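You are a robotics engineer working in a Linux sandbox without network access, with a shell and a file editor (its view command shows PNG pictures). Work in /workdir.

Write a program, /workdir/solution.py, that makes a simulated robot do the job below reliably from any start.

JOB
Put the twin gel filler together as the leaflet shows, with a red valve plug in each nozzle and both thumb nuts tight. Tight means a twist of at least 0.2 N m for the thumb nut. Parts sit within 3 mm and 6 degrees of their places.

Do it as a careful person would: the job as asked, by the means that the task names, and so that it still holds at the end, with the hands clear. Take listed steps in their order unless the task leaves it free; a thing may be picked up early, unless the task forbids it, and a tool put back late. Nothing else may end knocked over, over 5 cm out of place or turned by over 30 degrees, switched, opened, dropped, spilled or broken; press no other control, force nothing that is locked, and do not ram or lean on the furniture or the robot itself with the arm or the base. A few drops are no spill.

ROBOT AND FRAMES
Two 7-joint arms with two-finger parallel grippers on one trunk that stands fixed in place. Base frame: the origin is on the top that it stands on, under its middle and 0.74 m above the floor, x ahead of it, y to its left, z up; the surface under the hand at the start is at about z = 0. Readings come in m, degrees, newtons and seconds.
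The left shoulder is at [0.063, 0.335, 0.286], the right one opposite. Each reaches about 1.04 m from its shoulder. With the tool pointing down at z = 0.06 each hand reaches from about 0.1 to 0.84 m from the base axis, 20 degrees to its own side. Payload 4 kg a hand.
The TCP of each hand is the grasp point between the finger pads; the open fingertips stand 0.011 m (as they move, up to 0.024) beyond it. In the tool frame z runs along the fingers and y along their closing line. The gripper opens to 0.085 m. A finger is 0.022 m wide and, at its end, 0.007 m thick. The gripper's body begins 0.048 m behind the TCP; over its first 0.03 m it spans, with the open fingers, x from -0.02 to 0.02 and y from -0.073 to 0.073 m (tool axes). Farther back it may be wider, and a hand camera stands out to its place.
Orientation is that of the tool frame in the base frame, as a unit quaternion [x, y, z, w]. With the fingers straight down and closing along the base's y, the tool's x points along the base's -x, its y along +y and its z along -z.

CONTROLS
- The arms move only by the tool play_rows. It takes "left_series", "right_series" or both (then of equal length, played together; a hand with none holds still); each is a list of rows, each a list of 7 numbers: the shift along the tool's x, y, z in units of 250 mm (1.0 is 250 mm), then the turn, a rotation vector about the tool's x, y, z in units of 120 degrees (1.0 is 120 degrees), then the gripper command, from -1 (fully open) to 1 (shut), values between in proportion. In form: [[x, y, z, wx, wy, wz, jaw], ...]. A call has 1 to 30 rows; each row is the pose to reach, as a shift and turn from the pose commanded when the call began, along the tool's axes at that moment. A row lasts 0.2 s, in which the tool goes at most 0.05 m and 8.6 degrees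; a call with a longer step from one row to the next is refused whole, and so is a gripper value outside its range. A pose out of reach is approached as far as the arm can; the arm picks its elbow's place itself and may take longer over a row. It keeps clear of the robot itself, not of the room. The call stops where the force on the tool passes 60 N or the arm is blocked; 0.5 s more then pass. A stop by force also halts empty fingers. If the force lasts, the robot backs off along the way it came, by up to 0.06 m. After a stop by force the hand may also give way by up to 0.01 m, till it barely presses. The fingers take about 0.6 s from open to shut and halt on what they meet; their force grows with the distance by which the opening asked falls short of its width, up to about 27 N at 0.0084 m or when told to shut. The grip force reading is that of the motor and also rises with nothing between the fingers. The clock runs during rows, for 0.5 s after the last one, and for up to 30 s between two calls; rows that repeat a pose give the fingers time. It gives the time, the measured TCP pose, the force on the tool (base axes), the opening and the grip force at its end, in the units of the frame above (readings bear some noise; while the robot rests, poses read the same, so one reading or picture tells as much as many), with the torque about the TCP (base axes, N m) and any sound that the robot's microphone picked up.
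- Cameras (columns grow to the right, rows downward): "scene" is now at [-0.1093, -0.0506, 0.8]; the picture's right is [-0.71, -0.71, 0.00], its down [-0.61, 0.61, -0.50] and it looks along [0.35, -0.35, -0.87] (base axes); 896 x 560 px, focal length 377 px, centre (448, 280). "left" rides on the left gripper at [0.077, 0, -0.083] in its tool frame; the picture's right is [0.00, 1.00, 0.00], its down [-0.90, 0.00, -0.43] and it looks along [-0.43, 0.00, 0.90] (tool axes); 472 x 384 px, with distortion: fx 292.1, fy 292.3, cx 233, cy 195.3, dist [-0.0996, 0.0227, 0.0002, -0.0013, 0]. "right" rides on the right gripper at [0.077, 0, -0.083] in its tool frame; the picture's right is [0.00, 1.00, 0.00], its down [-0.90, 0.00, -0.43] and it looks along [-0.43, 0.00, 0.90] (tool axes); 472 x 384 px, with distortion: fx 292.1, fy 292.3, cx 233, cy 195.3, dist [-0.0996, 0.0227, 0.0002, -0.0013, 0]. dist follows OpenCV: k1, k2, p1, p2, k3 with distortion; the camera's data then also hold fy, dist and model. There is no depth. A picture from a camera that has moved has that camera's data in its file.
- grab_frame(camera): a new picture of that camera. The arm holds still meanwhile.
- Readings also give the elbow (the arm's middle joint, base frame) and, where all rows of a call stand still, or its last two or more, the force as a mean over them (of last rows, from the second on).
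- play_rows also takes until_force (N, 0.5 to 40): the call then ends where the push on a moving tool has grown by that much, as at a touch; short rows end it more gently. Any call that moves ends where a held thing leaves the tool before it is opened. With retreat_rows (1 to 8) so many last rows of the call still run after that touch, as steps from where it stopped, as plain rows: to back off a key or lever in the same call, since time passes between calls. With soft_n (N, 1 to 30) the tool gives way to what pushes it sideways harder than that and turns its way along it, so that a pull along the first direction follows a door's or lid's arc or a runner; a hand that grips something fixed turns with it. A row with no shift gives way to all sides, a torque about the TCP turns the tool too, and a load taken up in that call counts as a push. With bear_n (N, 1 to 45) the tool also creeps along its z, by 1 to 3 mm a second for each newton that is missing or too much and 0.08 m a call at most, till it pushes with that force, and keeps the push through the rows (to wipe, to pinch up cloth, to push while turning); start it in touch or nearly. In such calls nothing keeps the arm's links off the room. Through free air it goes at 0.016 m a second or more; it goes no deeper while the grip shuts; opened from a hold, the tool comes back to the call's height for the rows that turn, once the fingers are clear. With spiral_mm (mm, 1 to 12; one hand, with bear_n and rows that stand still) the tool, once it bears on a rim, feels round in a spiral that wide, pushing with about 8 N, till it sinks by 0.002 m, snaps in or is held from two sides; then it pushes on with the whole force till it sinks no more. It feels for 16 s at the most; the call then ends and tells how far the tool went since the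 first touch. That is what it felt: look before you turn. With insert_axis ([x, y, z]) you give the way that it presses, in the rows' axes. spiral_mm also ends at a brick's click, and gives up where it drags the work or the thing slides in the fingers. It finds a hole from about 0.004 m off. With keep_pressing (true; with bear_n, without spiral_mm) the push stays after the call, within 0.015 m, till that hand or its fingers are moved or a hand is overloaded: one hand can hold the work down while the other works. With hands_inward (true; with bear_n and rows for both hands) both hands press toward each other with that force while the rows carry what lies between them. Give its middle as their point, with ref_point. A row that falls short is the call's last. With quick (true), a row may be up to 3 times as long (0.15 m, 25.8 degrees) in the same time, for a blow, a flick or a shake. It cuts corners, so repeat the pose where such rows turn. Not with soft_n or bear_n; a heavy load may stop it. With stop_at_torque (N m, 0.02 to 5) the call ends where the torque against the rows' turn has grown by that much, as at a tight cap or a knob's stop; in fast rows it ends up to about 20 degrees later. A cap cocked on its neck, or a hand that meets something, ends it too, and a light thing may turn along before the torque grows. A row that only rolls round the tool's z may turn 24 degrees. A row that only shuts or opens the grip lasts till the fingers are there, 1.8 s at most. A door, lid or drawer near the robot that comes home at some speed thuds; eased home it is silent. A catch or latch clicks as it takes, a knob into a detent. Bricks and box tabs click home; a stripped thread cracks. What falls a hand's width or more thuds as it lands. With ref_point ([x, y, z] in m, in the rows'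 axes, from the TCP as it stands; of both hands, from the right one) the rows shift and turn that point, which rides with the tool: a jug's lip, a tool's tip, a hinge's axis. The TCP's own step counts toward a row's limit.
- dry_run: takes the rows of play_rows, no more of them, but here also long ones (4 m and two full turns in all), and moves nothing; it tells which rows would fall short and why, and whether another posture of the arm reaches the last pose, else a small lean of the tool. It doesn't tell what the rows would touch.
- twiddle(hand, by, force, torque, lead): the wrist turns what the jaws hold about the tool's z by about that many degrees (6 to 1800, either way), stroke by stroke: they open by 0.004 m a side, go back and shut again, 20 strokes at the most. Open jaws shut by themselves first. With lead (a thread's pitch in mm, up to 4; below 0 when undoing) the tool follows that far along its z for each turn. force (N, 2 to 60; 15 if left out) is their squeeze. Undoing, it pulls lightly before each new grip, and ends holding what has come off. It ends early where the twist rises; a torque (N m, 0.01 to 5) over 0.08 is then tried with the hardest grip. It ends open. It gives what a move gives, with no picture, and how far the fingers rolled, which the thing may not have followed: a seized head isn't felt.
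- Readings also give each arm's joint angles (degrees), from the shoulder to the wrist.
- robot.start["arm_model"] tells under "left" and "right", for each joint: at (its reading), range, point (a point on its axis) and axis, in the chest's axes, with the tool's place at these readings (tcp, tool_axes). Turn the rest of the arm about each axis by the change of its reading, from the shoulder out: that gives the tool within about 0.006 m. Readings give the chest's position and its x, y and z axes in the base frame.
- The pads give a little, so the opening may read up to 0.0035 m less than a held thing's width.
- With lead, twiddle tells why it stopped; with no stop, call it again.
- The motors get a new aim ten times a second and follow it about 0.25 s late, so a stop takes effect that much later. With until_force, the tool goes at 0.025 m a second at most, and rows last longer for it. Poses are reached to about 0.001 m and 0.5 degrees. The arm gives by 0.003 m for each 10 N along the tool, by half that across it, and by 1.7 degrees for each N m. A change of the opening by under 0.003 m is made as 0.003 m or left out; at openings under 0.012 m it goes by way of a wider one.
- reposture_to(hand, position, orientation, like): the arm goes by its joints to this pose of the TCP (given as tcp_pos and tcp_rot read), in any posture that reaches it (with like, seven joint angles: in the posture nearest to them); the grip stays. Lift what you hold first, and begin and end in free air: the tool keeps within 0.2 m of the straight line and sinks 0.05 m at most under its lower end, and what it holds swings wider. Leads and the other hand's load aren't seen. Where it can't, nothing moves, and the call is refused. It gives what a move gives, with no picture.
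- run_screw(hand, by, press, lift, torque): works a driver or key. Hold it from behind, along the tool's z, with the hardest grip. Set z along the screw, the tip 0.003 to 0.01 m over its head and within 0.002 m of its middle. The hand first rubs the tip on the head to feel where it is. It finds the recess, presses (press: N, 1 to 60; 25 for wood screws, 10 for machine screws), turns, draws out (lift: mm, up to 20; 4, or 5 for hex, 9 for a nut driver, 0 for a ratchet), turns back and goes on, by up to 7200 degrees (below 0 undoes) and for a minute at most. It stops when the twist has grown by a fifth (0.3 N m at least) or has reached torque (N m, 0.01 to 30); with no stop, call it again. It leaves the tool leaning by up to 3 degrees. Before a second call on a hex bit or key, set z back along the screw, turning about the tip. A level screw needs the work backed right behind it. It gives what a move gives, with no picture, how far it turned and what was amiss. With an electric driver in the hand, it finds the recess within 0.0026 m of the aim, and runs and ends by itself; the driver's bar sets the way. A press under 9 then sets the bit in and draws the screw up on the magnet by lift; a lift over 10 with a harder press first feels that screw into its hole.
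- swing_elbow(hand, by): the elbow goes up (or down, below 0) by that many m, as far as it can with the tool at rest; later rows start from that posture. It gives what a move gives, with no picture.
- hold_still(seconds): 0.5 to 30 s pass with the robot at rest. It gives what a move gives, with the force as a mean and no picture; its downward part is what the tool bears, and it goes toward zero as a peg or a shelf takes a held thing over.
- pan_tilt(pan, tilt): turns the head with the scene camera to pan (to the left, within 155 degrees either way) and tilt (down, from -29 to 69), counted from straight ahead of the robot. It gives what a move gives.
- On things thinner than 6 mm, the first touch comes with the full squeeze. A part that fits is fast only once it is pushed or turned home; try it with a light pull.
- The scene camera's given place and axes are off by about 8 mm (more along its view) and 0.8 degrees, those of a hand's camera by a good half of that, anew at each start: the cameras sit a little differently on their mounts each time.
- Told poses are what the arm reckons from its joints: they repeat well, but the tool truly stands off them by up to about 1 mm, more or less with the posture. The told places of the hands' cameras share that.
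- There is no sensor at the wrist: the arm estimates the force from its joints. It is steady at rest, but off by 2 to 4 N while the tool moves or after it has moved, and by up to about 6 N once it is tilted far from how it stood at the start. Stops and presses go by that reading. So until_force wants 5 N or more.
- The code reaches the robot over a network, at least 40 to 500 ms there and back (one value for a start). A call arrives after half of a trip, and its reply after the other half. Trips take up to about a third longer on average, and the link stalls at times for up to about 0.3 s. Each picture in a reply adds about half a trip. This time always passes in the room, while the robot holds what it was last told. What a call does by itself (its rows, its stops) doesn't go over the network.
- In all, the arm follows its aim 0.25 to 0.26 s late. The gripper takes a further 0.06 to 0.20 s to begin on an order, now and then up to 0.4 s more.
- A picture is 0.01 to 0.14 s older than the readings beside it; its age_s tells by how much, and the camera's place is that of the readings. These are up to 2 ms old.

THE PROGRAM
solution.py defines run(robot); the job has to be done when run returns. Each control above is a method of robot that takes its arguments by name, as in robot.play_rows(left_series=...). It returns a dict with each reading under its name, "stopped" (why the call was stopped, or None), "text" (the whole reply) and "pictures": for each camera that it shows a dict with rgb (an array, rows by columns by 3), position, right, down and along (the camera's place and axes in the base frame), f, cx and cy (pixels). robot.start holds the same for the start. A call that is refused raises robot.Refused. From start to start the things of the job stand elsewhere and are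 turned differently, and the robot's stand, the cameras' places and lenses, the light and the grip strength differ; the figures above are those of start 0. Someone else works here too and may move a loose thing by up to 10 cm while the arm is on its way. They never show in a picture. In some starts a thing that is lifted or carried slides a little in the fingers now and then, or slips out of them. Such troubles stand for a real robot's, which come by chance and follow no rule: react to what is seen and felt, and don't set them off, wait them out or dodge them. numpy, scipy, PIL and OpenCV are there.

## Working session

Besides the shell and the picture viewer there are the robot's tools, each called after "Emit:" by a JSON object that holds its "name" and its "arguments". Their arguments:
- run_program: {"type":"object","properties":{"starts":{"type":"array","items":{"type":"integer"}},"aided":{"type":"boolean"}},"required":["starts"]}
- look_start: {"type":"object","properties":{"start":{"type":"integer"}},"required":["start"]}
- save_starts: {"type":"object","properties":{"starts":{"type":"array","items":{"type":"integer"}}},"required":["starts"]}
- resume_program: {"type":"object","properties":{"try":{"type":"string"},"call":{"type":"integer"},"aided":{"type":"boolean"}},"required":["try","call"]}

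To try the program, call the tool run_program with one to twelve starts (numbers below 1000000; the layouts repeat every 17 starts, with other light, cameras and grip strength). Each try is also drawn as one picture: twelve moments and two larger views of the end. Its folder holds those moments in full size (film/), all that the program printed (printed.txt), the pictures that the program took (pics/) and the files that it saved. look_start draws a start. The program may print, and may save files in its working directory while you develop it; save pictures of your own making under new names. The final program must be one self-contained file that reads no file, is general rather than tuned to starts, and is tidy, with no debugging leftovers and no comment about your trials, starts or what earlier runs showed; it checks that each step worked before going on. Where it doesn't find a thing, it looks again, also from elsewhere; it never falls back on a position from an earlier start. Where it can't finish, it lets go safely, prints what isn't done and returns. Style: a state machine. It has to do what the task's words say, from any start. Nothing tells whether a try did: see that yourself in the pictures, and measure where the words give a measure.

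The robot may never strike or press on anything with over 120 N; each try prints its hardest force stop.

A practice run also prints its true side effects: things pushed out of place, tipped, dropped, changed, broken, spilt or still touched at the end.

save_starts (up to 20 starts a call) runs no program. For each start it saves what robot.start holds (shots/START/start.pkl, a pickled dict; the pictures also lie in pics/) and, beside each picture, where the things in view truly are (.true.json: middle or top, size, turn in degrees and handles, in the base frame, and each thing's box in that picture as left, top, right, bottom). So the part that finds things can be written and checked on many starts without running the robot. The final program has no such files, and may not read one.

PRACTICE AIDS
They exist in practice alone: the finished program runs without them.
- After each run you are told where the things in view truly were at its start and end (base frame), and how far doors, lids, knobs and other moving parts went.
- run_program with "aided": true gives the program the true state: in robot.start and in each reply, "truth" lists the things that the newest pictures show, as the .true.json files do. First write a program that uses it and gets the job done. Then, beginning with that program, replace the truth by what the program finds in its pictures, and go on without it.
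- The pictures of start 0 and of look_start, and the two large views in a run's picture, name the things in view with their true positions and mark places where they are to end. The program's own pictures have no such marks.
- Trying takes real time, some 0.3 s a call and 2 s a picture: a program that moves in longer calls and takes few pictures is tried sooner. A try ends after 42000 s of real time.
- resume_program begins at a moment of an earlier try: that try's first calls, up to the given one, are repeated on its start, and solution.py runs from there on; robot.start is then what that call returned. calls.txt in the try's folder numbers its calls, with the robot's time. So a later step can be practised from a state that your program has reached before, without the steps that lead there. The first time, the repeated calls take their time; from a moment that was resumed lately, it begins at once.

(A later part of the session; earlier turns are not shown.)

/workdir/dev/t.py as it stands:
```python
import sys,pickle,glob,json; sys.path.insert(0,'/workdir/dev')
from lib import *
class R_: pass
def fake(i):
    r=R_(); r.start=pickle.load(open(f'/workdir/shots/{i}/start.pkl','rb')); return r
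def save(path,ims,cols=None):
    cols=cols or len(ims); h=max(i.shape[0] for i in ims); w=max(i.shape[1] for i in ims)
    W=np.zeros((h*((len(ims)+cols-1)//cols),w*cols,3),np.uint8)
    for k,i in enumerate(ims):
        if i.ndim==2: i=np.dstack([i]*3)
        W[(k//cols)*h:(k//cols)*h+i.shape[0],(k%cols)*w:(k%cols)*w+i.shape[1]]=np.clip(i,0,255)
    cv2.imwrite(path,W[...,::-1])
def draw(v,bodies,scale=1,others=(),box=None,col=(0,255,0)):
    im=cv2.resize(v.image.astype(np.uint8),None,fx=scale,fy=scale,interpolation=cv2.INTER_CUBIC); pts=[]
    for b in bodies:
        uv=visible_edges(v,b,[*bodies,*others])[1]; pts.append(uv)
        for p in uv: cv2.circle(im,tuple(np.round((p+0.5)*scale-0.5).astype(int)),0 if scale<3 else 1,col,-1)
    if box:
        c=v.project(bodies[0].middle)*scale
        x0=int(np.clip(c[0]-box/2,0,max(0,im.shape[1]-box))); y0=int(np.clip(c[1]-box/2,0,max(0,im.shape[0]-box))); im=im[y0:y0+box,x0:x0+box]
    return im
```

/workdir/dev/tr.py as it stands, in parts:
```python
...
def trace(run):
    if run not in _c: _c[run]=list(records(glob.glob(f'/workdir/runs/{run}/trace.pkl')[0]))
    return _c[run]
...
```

View /tmp/a.png

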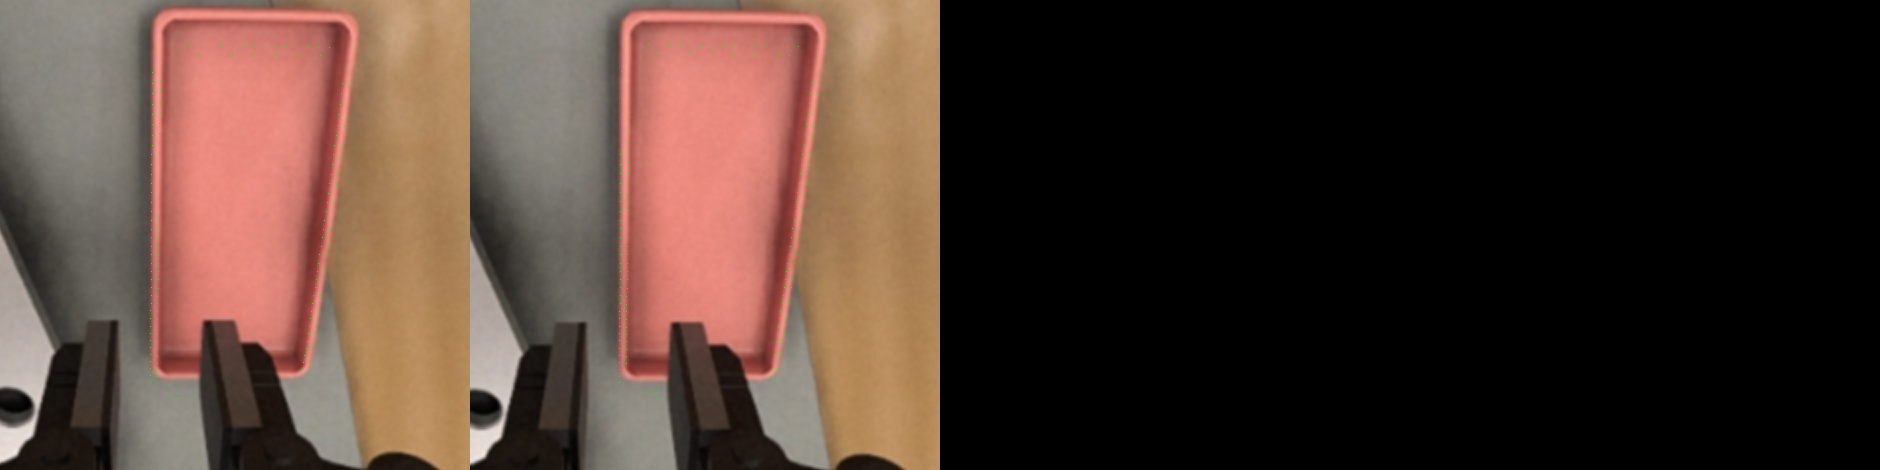

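```bash
cd /workdir/dev && python3 tr.py 029_start12 | tail -3 | cut -c1-400; python3 - <<'EOF'
from tr import *
R=trace('029_start12'); n0=[r['n'] for r in R if r.get('state')=='tighten'][0]
for r in R:
    if r['n']>n0-3 and 'reply' in r and r['call']!='grab_frame':
        o=r['reply']
        if r['call']=='twiddle' or 'stop_at_torque' in r['args']: print(r['n'],o['time'],r['call'],round(o['right_tcp_pos'][2]*1000,1),'w',o['right_gripper_width'],'G',o['right_grasp_force'],'T',o['right_torque'],o.get('fingers rolled'),o.get('strokes'),o['stopped'])
EOF
```

```text
 clamp plate: 381 choose, 381 pick, 389 carry, 391 line_up, 394 insert, 399 carry, 401 carry, 403 line_up, 406 insert, 410 release, 413 gauge, 420 advance, 
 nut: 421 choose, 421 pick, 429 carry, 431 line_up, 434 insert, 436 release, 439 run_down, 480 run_down, 487 advance, 
 nut: 488 choose, 488 pick, 496 carry, 498 line_up, 501 insert, 503 release, 507 choose, 507 pick, 515 carry, 517 line_up, 520 insert, 522 release, 525 run_down, 566 run_down, 573 tighten, 659 give_up, 660 end, 
578 1192.7 play_rows 188.0 w 0.0251 G 24.5 T [0.01, -0.28, 0.02] None None None
580 1199.1 play_rows 190.3 w 0.0255 G 24.4 T [0.0, -0.31, 0.0] None None None
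588 1215.9 play_rows 189.3 w 0.0255 G 25.1 T [-0.11, -0.45, 0.19] None None None
590 1224.8 play_rows 189.1 w 0.0255 G 24.9 T [-0.08, -0.18, 0.33] None None None
598 1242.7 play_rows 189.7 w 0.0255 G 24.9 T [-0.16, -0.23, 0.11] None None None
600 1250.6 play_rows 189.3 w 0.0258 G 24.7 T [0.06, -0.08, 0.15] None None None
602 1269.1 twiddle 188.3 w 0.0391 G 0.2 T [-0.11, -0.16, 0.03] 45.0 2 None
609 1283.7 play_rows 188.1 w 0.0255 G 24.9 T [-0.06, -0.1, 0.25] None None None
611 1291.3 play_rows 189.4 w 0.0255 G 24.5 T [-0.13, -0.07, 0.24] None None None
613 1307.5 twiddle 187.6 w 0.0395 G 0.0 T [-0.08, -0.33, -0.11] 14.0 2 the twist at the wrist rose to the torque asked for
620 1322.4 play_rows 190.0 w 0.0255 G 24.7 T [-0.07, -0.24, 0.01] None None None
622 1329.2 play_rows 190.8 w 0.0258 G 25.0 T [-0.19, -0.07, 0.09] None None None
624 1346.1 twiddle 189.3 w 0.0388 G 0.0 T [-0.13, -0.1, -0.07] 45.0 2 None
631 1361.4 play_rows 189.4 w 0.0255 G 24.7 T [0.01, -0.14, 0.26] None None None
633 1368.7 play_rows 189.5 w 0.0255 G 25.1 T [-0.03, -0.24, 0.31] None None None
635 1378.3 twiddle 188.4 w 0.0395 G 0.1 T [-0.01, -0.12, -0.04] 45.0 1 None
642 1393.5 play_rows 189.5 w 0.0255 G 24.6 T [0.01, -0.1, 0.07] None None None
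644 1400.9 play_rows 189.9 w 0.0258 G 24.8 T [-0.06, -0.05, 0.03] None None None
646 1410.8 twiddle 188.5 w 0.0388 G 0.1 T [-0.1, -0.2, -0.08] 45.0 1 None
653 1427.0 play_rows 189.7 w 0.0255 G 24.7 T [-0.21, -0.09, 0.15] None None None
655 1435.6 play_rows 189.1 w 0.0255 G 24.8 T [0.09, -0.17, 0.18] None None None
657 1450.8 twiddle 188.7 w 0.0395 G 0.1 T [-0.03, -0.24, 0.03] 11.0 2 the twist at the wrist rose to the torque asked for
```

```bash
cd /workdir/dev && python3 tr.py 029_start42 | sed -n 7p | cut -c1-1500; python3 tr.py 029_start42 150 420 | grep -E "== .*(pick|carry|release|insert|push|press)|look|until|bear" | awk '/look/{if(p!~/look/)print;p=$0;next}{print;p=$0}' | sed -E 's/e plug\[-3[12]\.[^]]*\]t0 //; s/stopped in row . \(right hand\)://' | cut -c1-140 | head -120
```

```text
 plug: 161 choose, 161 pick, 169 carry, 172 line_up, 175 insert, 176 release, 179 search, 187 choose, 187 pick, 195 search, 203 choose, 203 pick, 211 carry, 213 line_up, 216 insert, 218 release, 221 search, 229 choose, 229 pick, 237 carry, 239 line_up, 242 insert, 244 release, 248 choose, 248 pick, 256 search, 264 choose, 264 pick, 272 carry, 274 line_up, 277 insert, 279 release, 282 search, 290 choose, 290 pick, 299 carry, 301 line_up, 304 insert, 307 carry, 309 line_up, 312 carry, 313 set_aside, 318 search, 326 choose, 326 pick, 334 carry, 336 line_up, 339 insert, 341 push, 344 release, 347 press, 372 choose, 372 shove, 372 search, 379 choose, 379 search, 386 choose, 386 pick, 395 search, 402 choose, 402 search, 410 choose, 410 pick, 418 give_up, 419 end, 
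  150 look [-32.5  -0.4 116.7] e plug[229.8 144.4   2. ]t180
== 150 release plug load off [-0.   0.1 -0.1] [ 0.  -0.2  0. ]
  153 look [-33.2  -0.2 162.1] e plug[-34.   -1.7  93. ]t0 e plug[229.1 143.3   2. ]t180
== 153 press plug 
  157 287.9 play {'until_force': 7} [-33.1  -1.4 127.1] w0.0 F[1.1 1.7 1. ]  the force on t 
  159 look [-33.5   0.1 124.7] e plug[-34.   -1.7  93. ]t0 e plug[229.1 143.3   2. ]t180
== 161 pick plug lean 150 at [ 232.  -290.8    9.7] tilt 180 final False
  164 look [256.9 103.9  83.3] e plug[-34.   -1.7  93. ]t0 e plug[229.1 143.3   2. ]t180
  166 299.4 play {'until_force': 9} [239.2 129.5  23.2] w22.9 F[1.9 0.1 2.2]  
  168 look [238.4 132.8  21.7] e plug[-34.   -1.7  93. ]t0 e plug[229.8 144.    2. ]t178
== 169 carry plug load off [-0.   0.  -0.4] [ 0.   0.2 -0. ]
  172 look [  -6.1 -157.    53. ] e plug[-34.   -1.7  93. ]t0 e plug[ -22.1 -146.    37. ]t90
== 175 insert plug load off [-0.   0.  -0.4] [ 0.   0.2 -0. ]
  176 315.8 play {'until_force': 7} [  -5.6 -158.5   25.4] w7.6 F[3.5 2.2 7.9]  
== 176 release plug load off [-0.   0.  -0.4] [ 0.   0.2 -0. ]
  179 look [  23.8 -180.6   44.1] e plug[-34.   -1.7  93. ]t0 e plug[ -22.1 -144.6    8. ]t90
== 187 pick plug lean 45 at [ 613.5 -262.    15.8] tilt 90 final False
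  190 look [ -73.6 -106.5   77.1] e plug[-34.   -1.7  93. ]t0 e plug[ -22.1 -144.6    8. ]t90
  192 339.7 play {'until_force': 9} [ -36.3 -134.7   30.3] w32.4 F[-1.   0.6 -1.2]  
  199 look [ -13.5 -169.5  150.4] e plug[-34.   -1.7  93. ]t0 e plug[  0.8 -93.8   8. ]t90
== 203 pick plug lean 90 at [ 561.1 -281.9   15.8] tilt 90 final False
  206 look [ -0.3 -87.2  99.6] e plug[-34.   -1.7  93. ]t0 e plug[  0.8 -93.8   8. ]t90
  208 364.8 play {'until_force': 9} [ -3.  -87.7  31.8] w32.0 F[1.2 0.1 0.4]  
  210 look [ -1.7 -88.1  29.3] e plug[-34.   -1.7  93. ]t0 e plug[  0.1 -94.5   8. ]t90
== 211 carry plug load off [ 0.1 -0.1 -0.6] [-0.  -0.1  0. ]
  213 look [-164.4   82.3   57.7] e plug[-34.   -1.7  93. ]t0 e plug[-163.    76.1   36. ]t90
== 216 insert plug load off [ 0.1 -0.1 -0.6] [-0.  -0.1  0. ]
  217 377.1 play {'until_force': 7} [-166.8   82.4   31.9] w14.8 F[ 1.8 -0.1  1.8]  the force on t 
== 218 release plug load off [ 0.1 -0.1 -0.6] [-0.  -0.1  0. ]
  221 look [-165.2   80.8   72.2] e plug[-34.   -1.7  93. ]t0 e plug[-160.2   77.5    8. ]t90
== 229 pick plug lean 55 at [ 555.8 -516.8   15.8] tilt 90 final False
  232 look [-181.   126.3   85. ] e plug[-34.   -1.7  93. ]t0 e plug[-160.2   77.5    8. ]t90
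  234 397.7 play {'until_force': 9} [-166.9   91.8   30.1] w31.7 F[ 0.8  0.9 -0.1]  
  236 look [-166.3   92.3   27.2] e plug[-34.   -1.7  93. ]t0 e plug[-160.2   77.5    8. ]t90
== 237 carry plug load off [-0.7 -0.  -0.6] [-0.  -0.1  0. ]
  239 look [212.8 -93.1  67.8] e plug[-34.   -1.7  93. ]t0 e plug[198.9 -80.7  51. ]t0
== 242 insert plug load off [-0.7 -0.  -0.6] [-0.  -0.1  0. ]
  243 411.3 play {'until_force': 7} [218.3 -96.9  28.5] w15.1 F[3.5 1.3 2.5]  the force on t 
== 244 release plug load off [-0.7 -0.  -0.6] [-0.  -0.1  0. ]
  247 look [ 242.9 -119.5   52.7] e plug[-34.   -1.7  93. ]t0 e plug[202.4 -81.4  12. ]t0
== 248 pick plug lean 0 at [ 408.9 -150.6   19.6] tilt 0 final True
  251 look [204.3 -80.9 107.8] e plug[-34.   -1.7  93. ]t0 e plug[202.4 -81.4  12. ]t0
  253 425.6 play {'until_force': 9} [202.4 -81.6  42.3] w32.0 F[0.9 0.6 0.8]  
  260 look [186.1 -65.  148.8] e plug[-34.   -1.7  93. ]t0 e plug[202.4 -81.4  12. ]t0
== 264 pick plug lean 130 at [ 409.1 -148.9   31.6] tilt 180 final False
  267 look [272.5 -98.2  76.1] e plug[-34.   -1.7  93. ]t0 e plug[202.4 -81.4  12. ]t0
  269 459.4 play {'until_force': 9} [223.3 -85.9  28. ] w32.0 F[4.2 0.1 0.9]  
  271 look [220.9 -84.6  27.8] e plug[-34.   -1.7  93. ]t0 e plug[203.2 -80.7  12. ]t1
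== 272 carry plug load off [ 0.1 -0.1 -0.8] [-0.  -0.1  0. ]
  274 look [ -83.6 -123.2   53.3] e plug[-34.   -1.7  93. ]t0 e plug[ -72.9 -134.4   35. ]t90
== 277 insert plug load off [-0.2  0.  -8.8] [-0.1 -0.   0. ]
  278 470.8 play {'until_force': 7} [ -81.2 -127.4   28.9] w15.1 F[0.3 2.1 4.4]  
== 279 release plug load off [-0.2  0.  -8.8] [-0.1 -0.   0. ]
  282 look [-100.6 -106.8   55.5] e plug[-34.   -1.7  93. ]t0 e plug[ -70.8 -139.3    8. ]t90
== 290 pick plug lean 50 at [ 644.5 -300.3   15.8] tilt 90 final False
  294 look [-115.2  -93.9   80.7] e plug[-34.   -1.7  93. ]t0 e plug[ -70.8 -139.3    8. ]t90
  296 497.6 play {'until_force': 9} [ -83.1 -127.3   29.2] w32.0 F[-0.9  1.6 -1. ]  
  298 look [ -82.  -126.9   26.4] e plug[-34.   -1.7  93. ]t0 e plug[ -70.8 -139.3    8. ]t90
== 299 carry plug load off [-0.8  0.3 -0.1] [ 0. -0. -0.]
  301 look [211.4 -90.   67.2] e plug[-34.   -1.7  93. ]t0 e plug[198.2 -78.6  50. ]t2
== 304 insert plug load off [-0.8  0.3 -0.1] [ 0. -0. -0.]
  305 509.1 play {'until_force': 7} [216.6 -95.4  41.7] w15.1 F[2.2 1.6 3.1]  the force on t 
== 307 carry plug load off [-0.8  0.3 -0.1] [ 0. -0. -0.]
  309 look [213.8 -92.   68. ] e plug[-34.   -1.7  93. ]t0 e plug[199.6 -80.   51. ]t1
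== 312 carry plug load off [-5.8  0.3 -0.7] [ 0.3 15.3  0. ]
  315 519.3 play {'until_force': 7} [ 310.4 -118.2   28. ] w15.1 F[4.2 1.3 3.4]  the force on t 
  322 look [322.8 -97.2 148.2] e plug[-34.   -1.7  93. ]t0 e plug[ 295.  -103.9   10. ]t0
== 326 pick plug lean 0 at [359.  -68.8  17.6] tilt 0 final True
  329 look [ 293.8 -101.4  107.5] e plug[-34.   -1.7  93. ]t0 e plug[ 295.  -103.9   10. ]t0
  331 540.8 play {'until_force': 9} [ 294.7 -104.9   39.9] w32.0 F[1.4 1.7 1.6]  
  333 look [ 295.7 -102.7   37.7] e plug[-34.   -1.7  93. ]t0 e plug[ 295.  -103.9   10. ]t2
== 334 carry plug load off [ 0.4  0.3 -0.1] [ 0.  -0.2  0. ]
  336 look [ 33.1   0.5 157.2] e plug[-34.   -1.7  93. ]t0 e plug[ 32.5  -0.6 130. ]t3
== 339 insert plug load off [ 0.4  0.3 -0.1] [ 0.  -0.2  0. ]
  340 552.6 play {'until_force': 7} [ 29.4  -3.4 132.9] w15.1 F[1.2 1.9 1.7]  the force on t 
== 341 push plug load off [ 0.4  0.3 -0.1] [ 0.  -0.2  0. ]
  342 560.8 play {'bear_n': 45, 'spiral_mm': 4} [ 29.7  -1.7 119.3] w15.1 F[0.4 0.4 2.6] stopped in row 10 (right hand): it sank and b 
  344 look [ 31.6  -0.2 116.5] e plug[-33.8  -1.8  93. ]t0 e plug[31.3 -0.4 93. ]t0
== 344 release plug load off [ 0.4  0.3 -0.1] [ 0.  -0.2  0. ]
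  347 look [ 32.9  -0.2 161.1] e plug[31.4 -0.1 93. ]t0
== 347 press plug 
  351 568.4 play {'until_force': 7} [ 30.8  -1.9 127. ] w0.0 F[0.3 0.8 1.2]  the force on t 
  353 look [ 32.1   0.3 124.2] e plug[31.4 -0.1 93. ]t0
  358 573.9 play {'until_force': 7} [ 30.2  -1.7 127.1] w0.0 F[0.2 0.5 2.8]  the force on t 
  360 577.3 play {'bear_n': 45} [ 29.9  -2.1 126.4] w0.0 F[ 6.7  8.3 44.8]  
  361 look [ 31.4  -0.1 123.8] e plug[30.7 -0.9 93. ]t0
  367 582.9 play {'until_force': 7} [ 30.2  -1.6 126.9] w0.0 F[0.9 1.9 2.4]  the force on t 
  369 586.3 play {'bear_n': 45} [ 29.9  -1.9 126.3] w0.0 F[ 8.9  9.9 45.3]  
  370 look [ 31.4  -0.  123.7] e plug[30.7 -0.9 93. ]t0
== 386 pick plug lean 145 at [ 475.2 -327.   112.2] tilt 180 final False
  390 look [ 19.6  57.3 180.5] e plug[30.7 -0.9 93. ]t0
  392 636.4 play {'until_force': 9} [ 27.8  16.4 125.9] w22.9 F[ 1.  -0.4  0.5]  
  398 look [ 23.3 -24.2 149.6] e plug[30.7 -0.9 93. ]t0
== 410 pick plug lean 145 at [ 475.1 -326.8  112.2] tilt 180 final False
  413 look [ 46.7  56.  180.2] e plug[30.7 -0.9 93. ]t0
  415 680.8 play {'until_force': 9} [ 35.5  16.7 125.6] w22.9 F[ 2.1 -0.1  0.1]  
```

```bash
cd /workdir && wc -l src/*.py && cat src/00_head.py src/10_geometry.py src/20_shapes.py
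```

```text
    7 src/00_head.py
   96 src/10_geometry.py
  285 src/20_shapes.py
  185 src/30_vision.py
  328 src/40_finding.py
  160 src/50_arm.py
  137 src/60_planner.py
  182 src/65_grasps.py
  592 src/70_job.py
 1972 total
"""Puts the twin gel filler together as its leaflet shows.

The arm nearer to the work surveys the board with its hand camera and finds each part by fitting a
model to the pictures. It takes the parts in the leaflet's order, stands up those that lie askew,
lines each one up by sight and feels it into its place. The state machine is the class Job.
Lengths are in mm, angles in degrees, forces in N; a pose is a 4 x 4 matrix in the base frame.
"""
import itertools
from contextlib import suppress
from dataclasses import dataclass
from functools import cache, cached_property, partial

import cv2
import numpy as np
from numpy.linalg import inv, norm
from scipy.spatial.transform import Rotation

# ---------------------------------------------------------------- geometry

UP = np.array([0.0, 0.0, 1.0])


def unit(v):
    v = np.asarray(v, float)
    return v / np.maximum(norm(v, axis=-1, keepdims=True), 1e-12)


def dot(a, b):
    return (a * b).sum(-1)


def wrap(angle):
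    return (angle + 180) % 360 - 180


def angle_between(a, b):
    return np.degrees(np.arccos(np.clip(dot(unit(a), unit(b)), -1, 1)))


def pose(position=(0, 0, 0), axes=np.eye(3)):
    T = np.eye(4)
    T[:3, :3], T[:3, 3] = axes, position
    return T


def shift(x=0.0, y=0.0, z=0.0):
    return pose((x, y, z))


def turn(x=0.0, y=0.0, z=0.0):
    """The pose that turns by this rotation vector."""
    return pose(axes=cv2.Rodrigues(np.radians([float(x), float(y), float(z)]))[0])


def rotation_vector(T):
    return Rotation.from_matrix(T[..., :3, :3]).as_rotvec(degrees=True)


def apply(T, points):
    return np.asarray(points, float) @ T[:3, :3].T + T[:3, 3]


def spread_over(poses, points):
    """The points as they lie at each of the poses."""
    return np.asarray(points, float) @ poses[:, :3, :3].transpose(0, 2, 1) + poses[:, None, :3, 3]


def heading(v):
    return np.degrees(np.arctan2(v[1], v[0]))


def tilt(T):
    return angle_between(T[:3, 2], UP)


def swing(a, b):
    """The rotation vector of the shortest turn from direction a to direction b."""
    return unit(np.cross(a, b)) * angle_between(a, b)


def downward(yaw, lean=0.0):
    """A tool pointing down; its camera looks toward yaw, the flatter the more it leans."""
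    return turn(z=yaw) @ turn(y=180) @ turn(y=-lean)


def yaw_and_lean(T):
    """A tool's orientation as a yaw of the downward tool and a swing after it."""
    lean = swing(-UP, T[:3, 2])
    return heading((turn(*-lean) @ T)[:3, 1]) - 90, lean


def glide(start, goal, step=40.0, long_way=False):
    """Tool poses from start to goal, each within one row of the one before."""
    (yaw0, lean0), (yaw1, lean1) = yaw_and_lean(start), yaw_and_lean(goal)
    sweep = wrap(yaw1 - yaw0)
    if long_way:
        sweep -= np.copysign(360, sweep)
    way = goal[:3, 3] - start[:3, 3]
    count = int(max(norm(way) / step, (abs(sweep) + norm(lean1 - lean0)) / 8)) + 1
    return [shift(*(start[:3, 3] + way * t)) @ turn(*(lean0 + (lean1 - lean0) * t))
            @ downward(yaw0 + sweep * t) for t in np.arange(1, count + 1) / count]


# ---------------------------------------------------------------- shapes

class Shape:
    """The edges that a thing shows and the solids that it fills, in its own frame."""

    def __init__(self, contrast=5.0):
        self.contrast = contrast          # the slope in a picture from which its edges begin to count
        self.points, self.tangents = np.zeros((0, 3)), np.zeros((0, 3))
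        self.flanks = []
        self.solids = np.zeros((0, 8))    # middle, half size, round?, opaque?
        self.painted = []                 # corner points of the solids in the thing's colour

    def _edge(self, points, tangents):
        self.points = np.vstack([self.points, points])
        self.tangents = np.vstack([self.tangents, np.broadcast_to(tangents, points.shape)])
        return self

    def _solid(self, middle, half, is_round, opaque):
        self.solids = np.vstack([self.solids, [*middle, *half, is_round, opaque]])
        low = (self.solids[:, :3] - self.solids[:, 3:6]).min(0)
        high = (self.solids[:, :3] + self.solids[:, 3:6]).max(0)
        self.middle, self.radius = (low + high) / 2, norm(high - low) / 2

    def line(self, a, b):
        a, b = np.array(a, float), np.array(b, float)
        count = int(np.clip(norm(b - a) / 3, 3, 40))
        return self._edge(a + np.outer((np.arange(count) + 0.5) / count, b - a), unit(b - a))

    def ring(self, r, z, x=0, y=0):
        a = np.linspace(0, 2 * np.pi, int(np.clip(3 * r, 20, 44)), endpoint=False)
        return self._edge(np.column_stack([x + r * np.cos(a), y + r * np.sin(a), z + 0 * a]),
                          np.column_stack([-np.sin(a), np.cos(a), 0 * a]))

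    def frame(self, hx, hy, z, x=0, y=0, corner=0):
        for side in (-1, 1):
            self.line((x - hx + corner, y + side * hy, z), (x + hx - corner, y + side * hy, z))
            self.line((x + side * hx, y - hy + corner, z), (x + side * hx, y + hy - corner, z))
        return self

    def rod(self, r, z0, z1, x=0, y=0, foot=None, opaque=True, painted=True):
        """A round solid along z; with foot, a cone that is that wide at z0."""
        r0 = r if foot is None else foot
        self.flanks.append((x, y, r0, z0, r, z1))
        mean = (r + r0) / 2
        self._solid((x, y, (z0 + z1) / 2), (mean, mean, (z1 - z0) / 2), True, opaque)
        if painted:
            a = np.linspace(0, 2 * np.pi, 16, endpoint=False)
            self.painted.append(np.vstack([np.column_stack([x + k * np.cos(a), y + k * np.sin(a), z + 0 * a])
                                           for k, z in ((r0, z0), (r, z1))]))
        return self

    def block(self, hx, hy, z0, z1, x=0, y=0, opaque=True, painted=True):
        self._solid((x, y, (z0 + z1) / 2), (hx, hy, (z1 - z0) / 2), False, opaque)
        if painted:
            self.painted.append(np.array(list(itertools.product((x - hx, x + hx), (y - hy, y + hy), (z0, z1)))))
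        return self

    @cached_property
    def core(self):
        """Points a little inside the coloured solids."""
        return np.vstack([corners.mean(0) + k * (corners - corners.mean(0)) for corners in self.painted for k in (0.92, 0.6)])

    @cached_property
    def stem(self):
        """Points along the axis of a round part where it is not coloured."""
        axis = np.outer(np.arange(2, self.height, 4), UP)
        return axis[(axis[:, 2] < self.core[:, 2].min() - 4) | (axis[:, 2] > self.core[:, 2].max() + 4)]

    @cached_property
    def hull(self):
        """Points on the rims of the solids."""
        rims = Shape()
        for x, y, r0, z0, r1, z1 in self.flanks:
            rims.ring(r0, z0, x, y).ring(r1, z1, x, y)
        for x, y, z, hx, hy, hz, *_ in self.solids[self.solids[:, 6] == 0]:
            rims.frame(hx, hy, z - hz, x, y).frame(hx, hy, z + hz, x, y)
        return rims.points[::len(rims.points) // 200 + 1]

    @cached_property
    def height(self):
        return self.hull[:, 2].max()

    def outline(self, eye):
        """Points on the edges and on the flanks' outlines as seen from the eye, with their tangents."""
        points, tangents = [self.points], [self.tangents]
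        for x, y, r0, z0, r1, z1 in self.flanks:
            away = np.hypot(eye[0] - x, eye[1] - y)
            r = r0 + (r1 - r0) * (eye[2] - z0) / (z1 - z0)
            if abs(r) >= away:
                continue
            count = int(np.clip((z1 - z0) * away / norm(eye - (x, y, z1)) / 2, 1, 16))
            for a in np.arctan2(eye[1] - y, eye[0] - x) + np.array([-1, 1]) * np.arccos(r / away):
                low = np.array([x + r0 * np.cos(a), y + r0 * np.sin(a), z0])
                high = np.array([x + r1 * np.cos(a), y + r1 * np.sin(a), z1])
                points.append(low + np.outer((np.arange(count) + 0.5) / count, high - low))
                tangents.append(np.tile(unit(high - low), (count, 1)))
        return np.vstack(points), np.vstack(tangents)

    def hides(self, points, eye, grow):
        """Which points lie behind one of the opaque solids, these grown by so much."""
        solids = self.solids[self.solids[:, 7] > 0]
        half = solids[:, 3:6] + grow
        start = points[:, None] - solids[:, :3]
        ray = (eye - points)[:, None] + 1e-7
        t0, t1 = (-half - start) / ray, (half - start) / ray
        enter, leave = np.minimum(t0, t1).max(2), np.maximum(t0, t1).min(2)
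        a, b = dot(ray[..., :2], ray[..., :2]), dot(start[..., :2], ray[..., :2])
        root = np.sqrt(np.maximum(b * b - a * (dot(start[..., :2], start[..., :2]) - half[:, 0] ** 2), 0))
        is_round = solids[:, 6] > 0
        enter = np.where(is_round, np.maximum(enter, (-b - root) / a), enter)
        leave = np.where(is_round, np.minimum(leave, (-b + root) / a), leave)
        return (np.maximum(enter, 0) < np.minimum(leave, 1)).any(1)

    def distance(self, points):
        """How far the points are from the nearest solid; below zero inside it."""
        offset = points[:, None] - self.solids[:, :3]
        gap = np.abs(offset) - self.solids[:, 3:6]
        is_round = self.solids[:, 6] > 0
        gap[:, is_round, 0] = norm(offset[:, is_round, :2], axis=2) - self.solids[is_round, 3]
        gap[:, is_round, 1] = -np.inf
        return (norm(np.maximum(gap, 0), axis=2) + np.minimum(gap.max(2), 0)).min(1)

    @cached_property
    def balls(self):
        """Balls (middle, radius) that roughly fill the solids."""
        out = []
        for *middle, hx, hy, hz, is_round, _ in self.solids:
            r = min(hx, hy, hz, 10)
            steps = [np.linspace(r - h, h - r, int(np.ceil((h - r) / 7)) + 1) for h in (hx, hy, hz)]
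            for x, y, z in itertools.product(*steps):
                squeeze = min(1, (hx - r) / max(np.hypot(x, y), 1e-9)) if is_round else 1
                out.append([middle[0] + x * squeeze, middle[1] + y * squeeze, middle[2] + z, r])
        return np.array(out)


POST_X, BORE_X = 80, 32           # posts and barrels from the filler's middle
POST_TOP = 168
BOARD_HALF, BOARD_TOP = (360, 160), 8
BOARD_PLACES = {"base": (0, 45, 8), "nozzle plate": (-245, 35, 18), "clamp plate": (-245, -48, 18)}
SOCKETS = {"nozzle": ((310, 38), (310, 113)), "plug": ((205, -36), (150, -36))}
SOCKET_DEPTH = {"nozzle": 26, "plug": 12}
LEAFLET_HALF = (210, 148.5)
LEAFLET_FACE = shift(z=5.4) @ turn(x=60) @ shift(y=LEAFLET_HALF[1])    # from the middle of its foot


def base_shape():
    shape = Shape().block(100, 55, 0, 12).frame(99.2, 54.2, 12)
    for side in (-1, 1):
        x = side * POST_X
        shape.rod(8, 12, 72, x, painted=False).ring(8, 72, x)
        shape.rod(4, 72, POST_TOP, x, painted=False).ring(3.2, POST_TOP, x)
        for hx, hy, cx, cy in ((30, 2, 0, side * 32), (2, 16, side * 65, 0)):
            shape.block(hx, hy, 12, 16, cx, cy, painted=False).frame(hx, hy, 16, cx, cy).frame(hx, hy, 12, cx, cy)
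    return shape


def plate_shape(post_hole, bore_hole):
    shape = Shape().block(95, 25, 0, 8).frame(95, 25, 8).frame(95, 25, 0)
    for side in (-1, 1):
        shape.ring(post_hole, 8, side * POST_X).ring(bore_hole, 8, side * BORE_X)
    return shape


def pan_shape():
    shape = Shape().block(62, 29, 0, 2).frame(61.7, 28.7, 15.5, corner=6).frame(59.3, 26.4, 15.5, corner=6)
    for side in (-1, 1):
        shape.block(62, 1.25, 0, 15.5, y=side * 27.75, painted=False)
        shape.block(1.25, 29, 0, 15.5, x=side * 60.75, painted=False)
    shape.painted = Shape().block(61, 28.5, 0, 15.5).painted
    return shape


def bar_shape():
    shape = Shape().block(55, 11, 0, 14).frame(55, 11, 14).frame(55, 11, 0)
    return shape.ring(3.4, 14, -BORE_X).ring(3.4, 14, BORE_X)


def with_fittings(shape):
    """The shape with the sockets and rests that stand on the board."""
    for kind, r, bore, top in (("nozzle", 13, 8.8, 36), ("plug", 7, 4.5, 22)):
        for x, y in SOCKETS[kind]:
            shape.rod(r, BOARD_TOP, top, x, y, painted=False).ring(r, top, x, y).ring(bore, top, x, y)
    for kind, side in itertools.product(("nozzle plate", "clamp plate"), (-1, 1)):
        x, y, top = BOARD_PLACES[kind]
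        shape.block(4, 22, BOARD_TOP, top, x + side * 55, y, painted=False)
    return shape


SHAPES = {
    "board": with_fittings(Shape().block(*BOARD_HALF, 0, BOARD_TOP).frame(*BOARD_HALF, BOARD_TOP).frame(*BOARD_HALF, 0)),
    "fittings": with_fittings(Shape()),
    "leaflet": Shape().block(*LEAFLET_HALF, -3, 0).frame(*LEAFLET_HALF, 0)
                      .block(208, 110, -120, -1, y=-30, painted=False),
    "base": base_shape(),
    "pan": pan_shape(),
    "nozzle plate": plate_shape(5.5, 9.3),
    "nozzle": Shape().rod(8, 0, 16, foot=3, painted=False).rod(8, 16, 26, painted=False)
                     .rod(21, 26.5, 34).ring(21, 26.8).ring(21, 34.4)
                     .rod(16.5, 34, 40.5).ring(16.6, 40.3).ring(4.2, 40.3),
    "plug": Shape().rod(3.6, 0, 12).ring(3.3, 0.9).rod(7.8, 12, 19.3).ring(7.8, 12).ring(7.8, 19),
    "barrel": Shape(2.5).rod(20, 0, 56, opaque=False).ring(20, 0).ring(20, 56).ring(17.8, 56),
    "piston": Shape().rod(16.5, 0, 16).ring(16.4, 0.4).ring(16.4, 15.7)
                     .rod(4, 16, 83, painted=False).ring(4, 83).rod(2.6, 83, 95, painted=False).ring(2.6, 95),
    "clamp plate": plate_shape(6, 6),
    "nut": Shape().rod(12.7, 0, 12).ring(12.7, 0).ring(12.4, 12).ring(4.25, 12),
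    "bar": bar_shape(),
}


@dataclass(eq=False)
class Body:
    """A thing and its pose in the base frame."""
    kind: str
    T: np.ndarray
    shape: Shape = None
    resting: bool = False                 # on a level top, so that its height and tilt are known
    score: float = 0.0                    # how well it agreed with the views in which it was found
    margin: float = 0.0                   # how far to keep off it, for what is unsure in its pose

    def __post_init__(self):
        self.shape = self.shape or SHAPES[self.kind]

    @property
    def middle(self):
        return apply(self.T, self.shape.middle)

    def hides(self, points, eye, grow=-0.4):
        back = inv(self.T)
        return self.shape.hides(apply(back, points), apply(back, eye), grow)


def least_gap(middles, radii, bodies):
    """For each row of balls, their least distance from the bodies."""
    radii = np.broadcast_to(radii, middles.shape[:2])
    gaps = np.full(radii.shape, 60.0)
    for body in bodies:
        near = norm(middles - body.middle, axis=2) < body.shape.radius + radii + 30
        if near.any():
            found = body.shape.distance(apply(inv(body.T), middles[near])) - radii[near] - body.margin
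            gaps[near] = np.minimum(gaps[near], found)
    return gaps.min(1)


def clearance(poses, balls, bodies):
    """For each pose of the balls, their least distance from the bodies."""
    return least_gap(spread_over(np.asarray(poses).reshape(-1, 4, 4), balls[:, :3]), balls[:, 3], bodies)


def fingertip(opening):
    """How far the fingertips stand beyond the TCP."""
    return np.sqrt(57.1 ** 2 - (opening / 2 - 5) ** 2) - 32.9


def gripper_balls(opening):
    """Balls that fill the gripper, its camera and the wrist, in the tool frame."""
    tip, half = fingertip(opening), opening / 2
    knuckle = np.array([55 + 0.13 * opening, -63 - 0.29 * opening])
    finger = [(x, half + 3.75, tip - z, 3.75) for x in (-7.25, 0, 7.25) for z in (3.75, 12, 22, 32)]
    finger += [(x, half + y, tip, 0) for x in (-11, 11) for y in (0.5, 7)]
    finger += [(x, half + 6.5, tip - z, 6) for x in (-5, 5) for z in (13, 24, 35)]
    finger += [(x, half + y, tip - 51, 9) for x in (-7, 7) for y in (10, 22)]
    for t in (0.3, 0.65, 1):
        link = (1 - t) * np.array([half + 9, tip - 48]) + t * np.array([16, -85])
        finger += [(x, *link, 6) for x in (-13.5, 13.5)]
        finger.append((0, *((1 - t) * np.array([half + 24, tip - 48]) + t * knuckle), 10))
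    body = [(0, y, -90, 16) for y in (-28, 0, 28)]
    body += [(28 * np.cos(a), 28 * np.sin(a), -111, 10) for a in np.arange(8) * np.pi / 4]
    body += [(0, 0, z, 39 if z > -200 else 47) for z in (-140, -175, -215, -260, -310)]
    body += [(-46, y, z, 8) for y in (-10, 0, 10) for z in (-91, -103, -114)]
    body += [(x, 0, z, 11) for x, z in ((68, -101), (83, -93), (87, -106), (52, -118))]
    body += [(57, y, -158, 20) for y in (-30, 0, 30)]
    return np.array(finger + [(x, -y, z, r) for x, y, z, r in finger] + body)


def finger_shape(opening):
    """The fingers as blocks in the tool frame, for what they hide from the hand's camera."""
    tip, half, shape = fingertip(opening), opening / 2, Shape()
    for side in (-1, 1):
        shape.block(11, 3.75, tip - 38, tip, y=side * (half + 3.75))
        shape.block(11, 6.5, tip - 42, tip - 7, y=side * (half + 6.5))
        shape.block(18, 17, tip - 62, tip - 38, y=side * (half + 14))
        shape.block(20, 36, -90, tip - 55, y=side * 36)
    return shape
```

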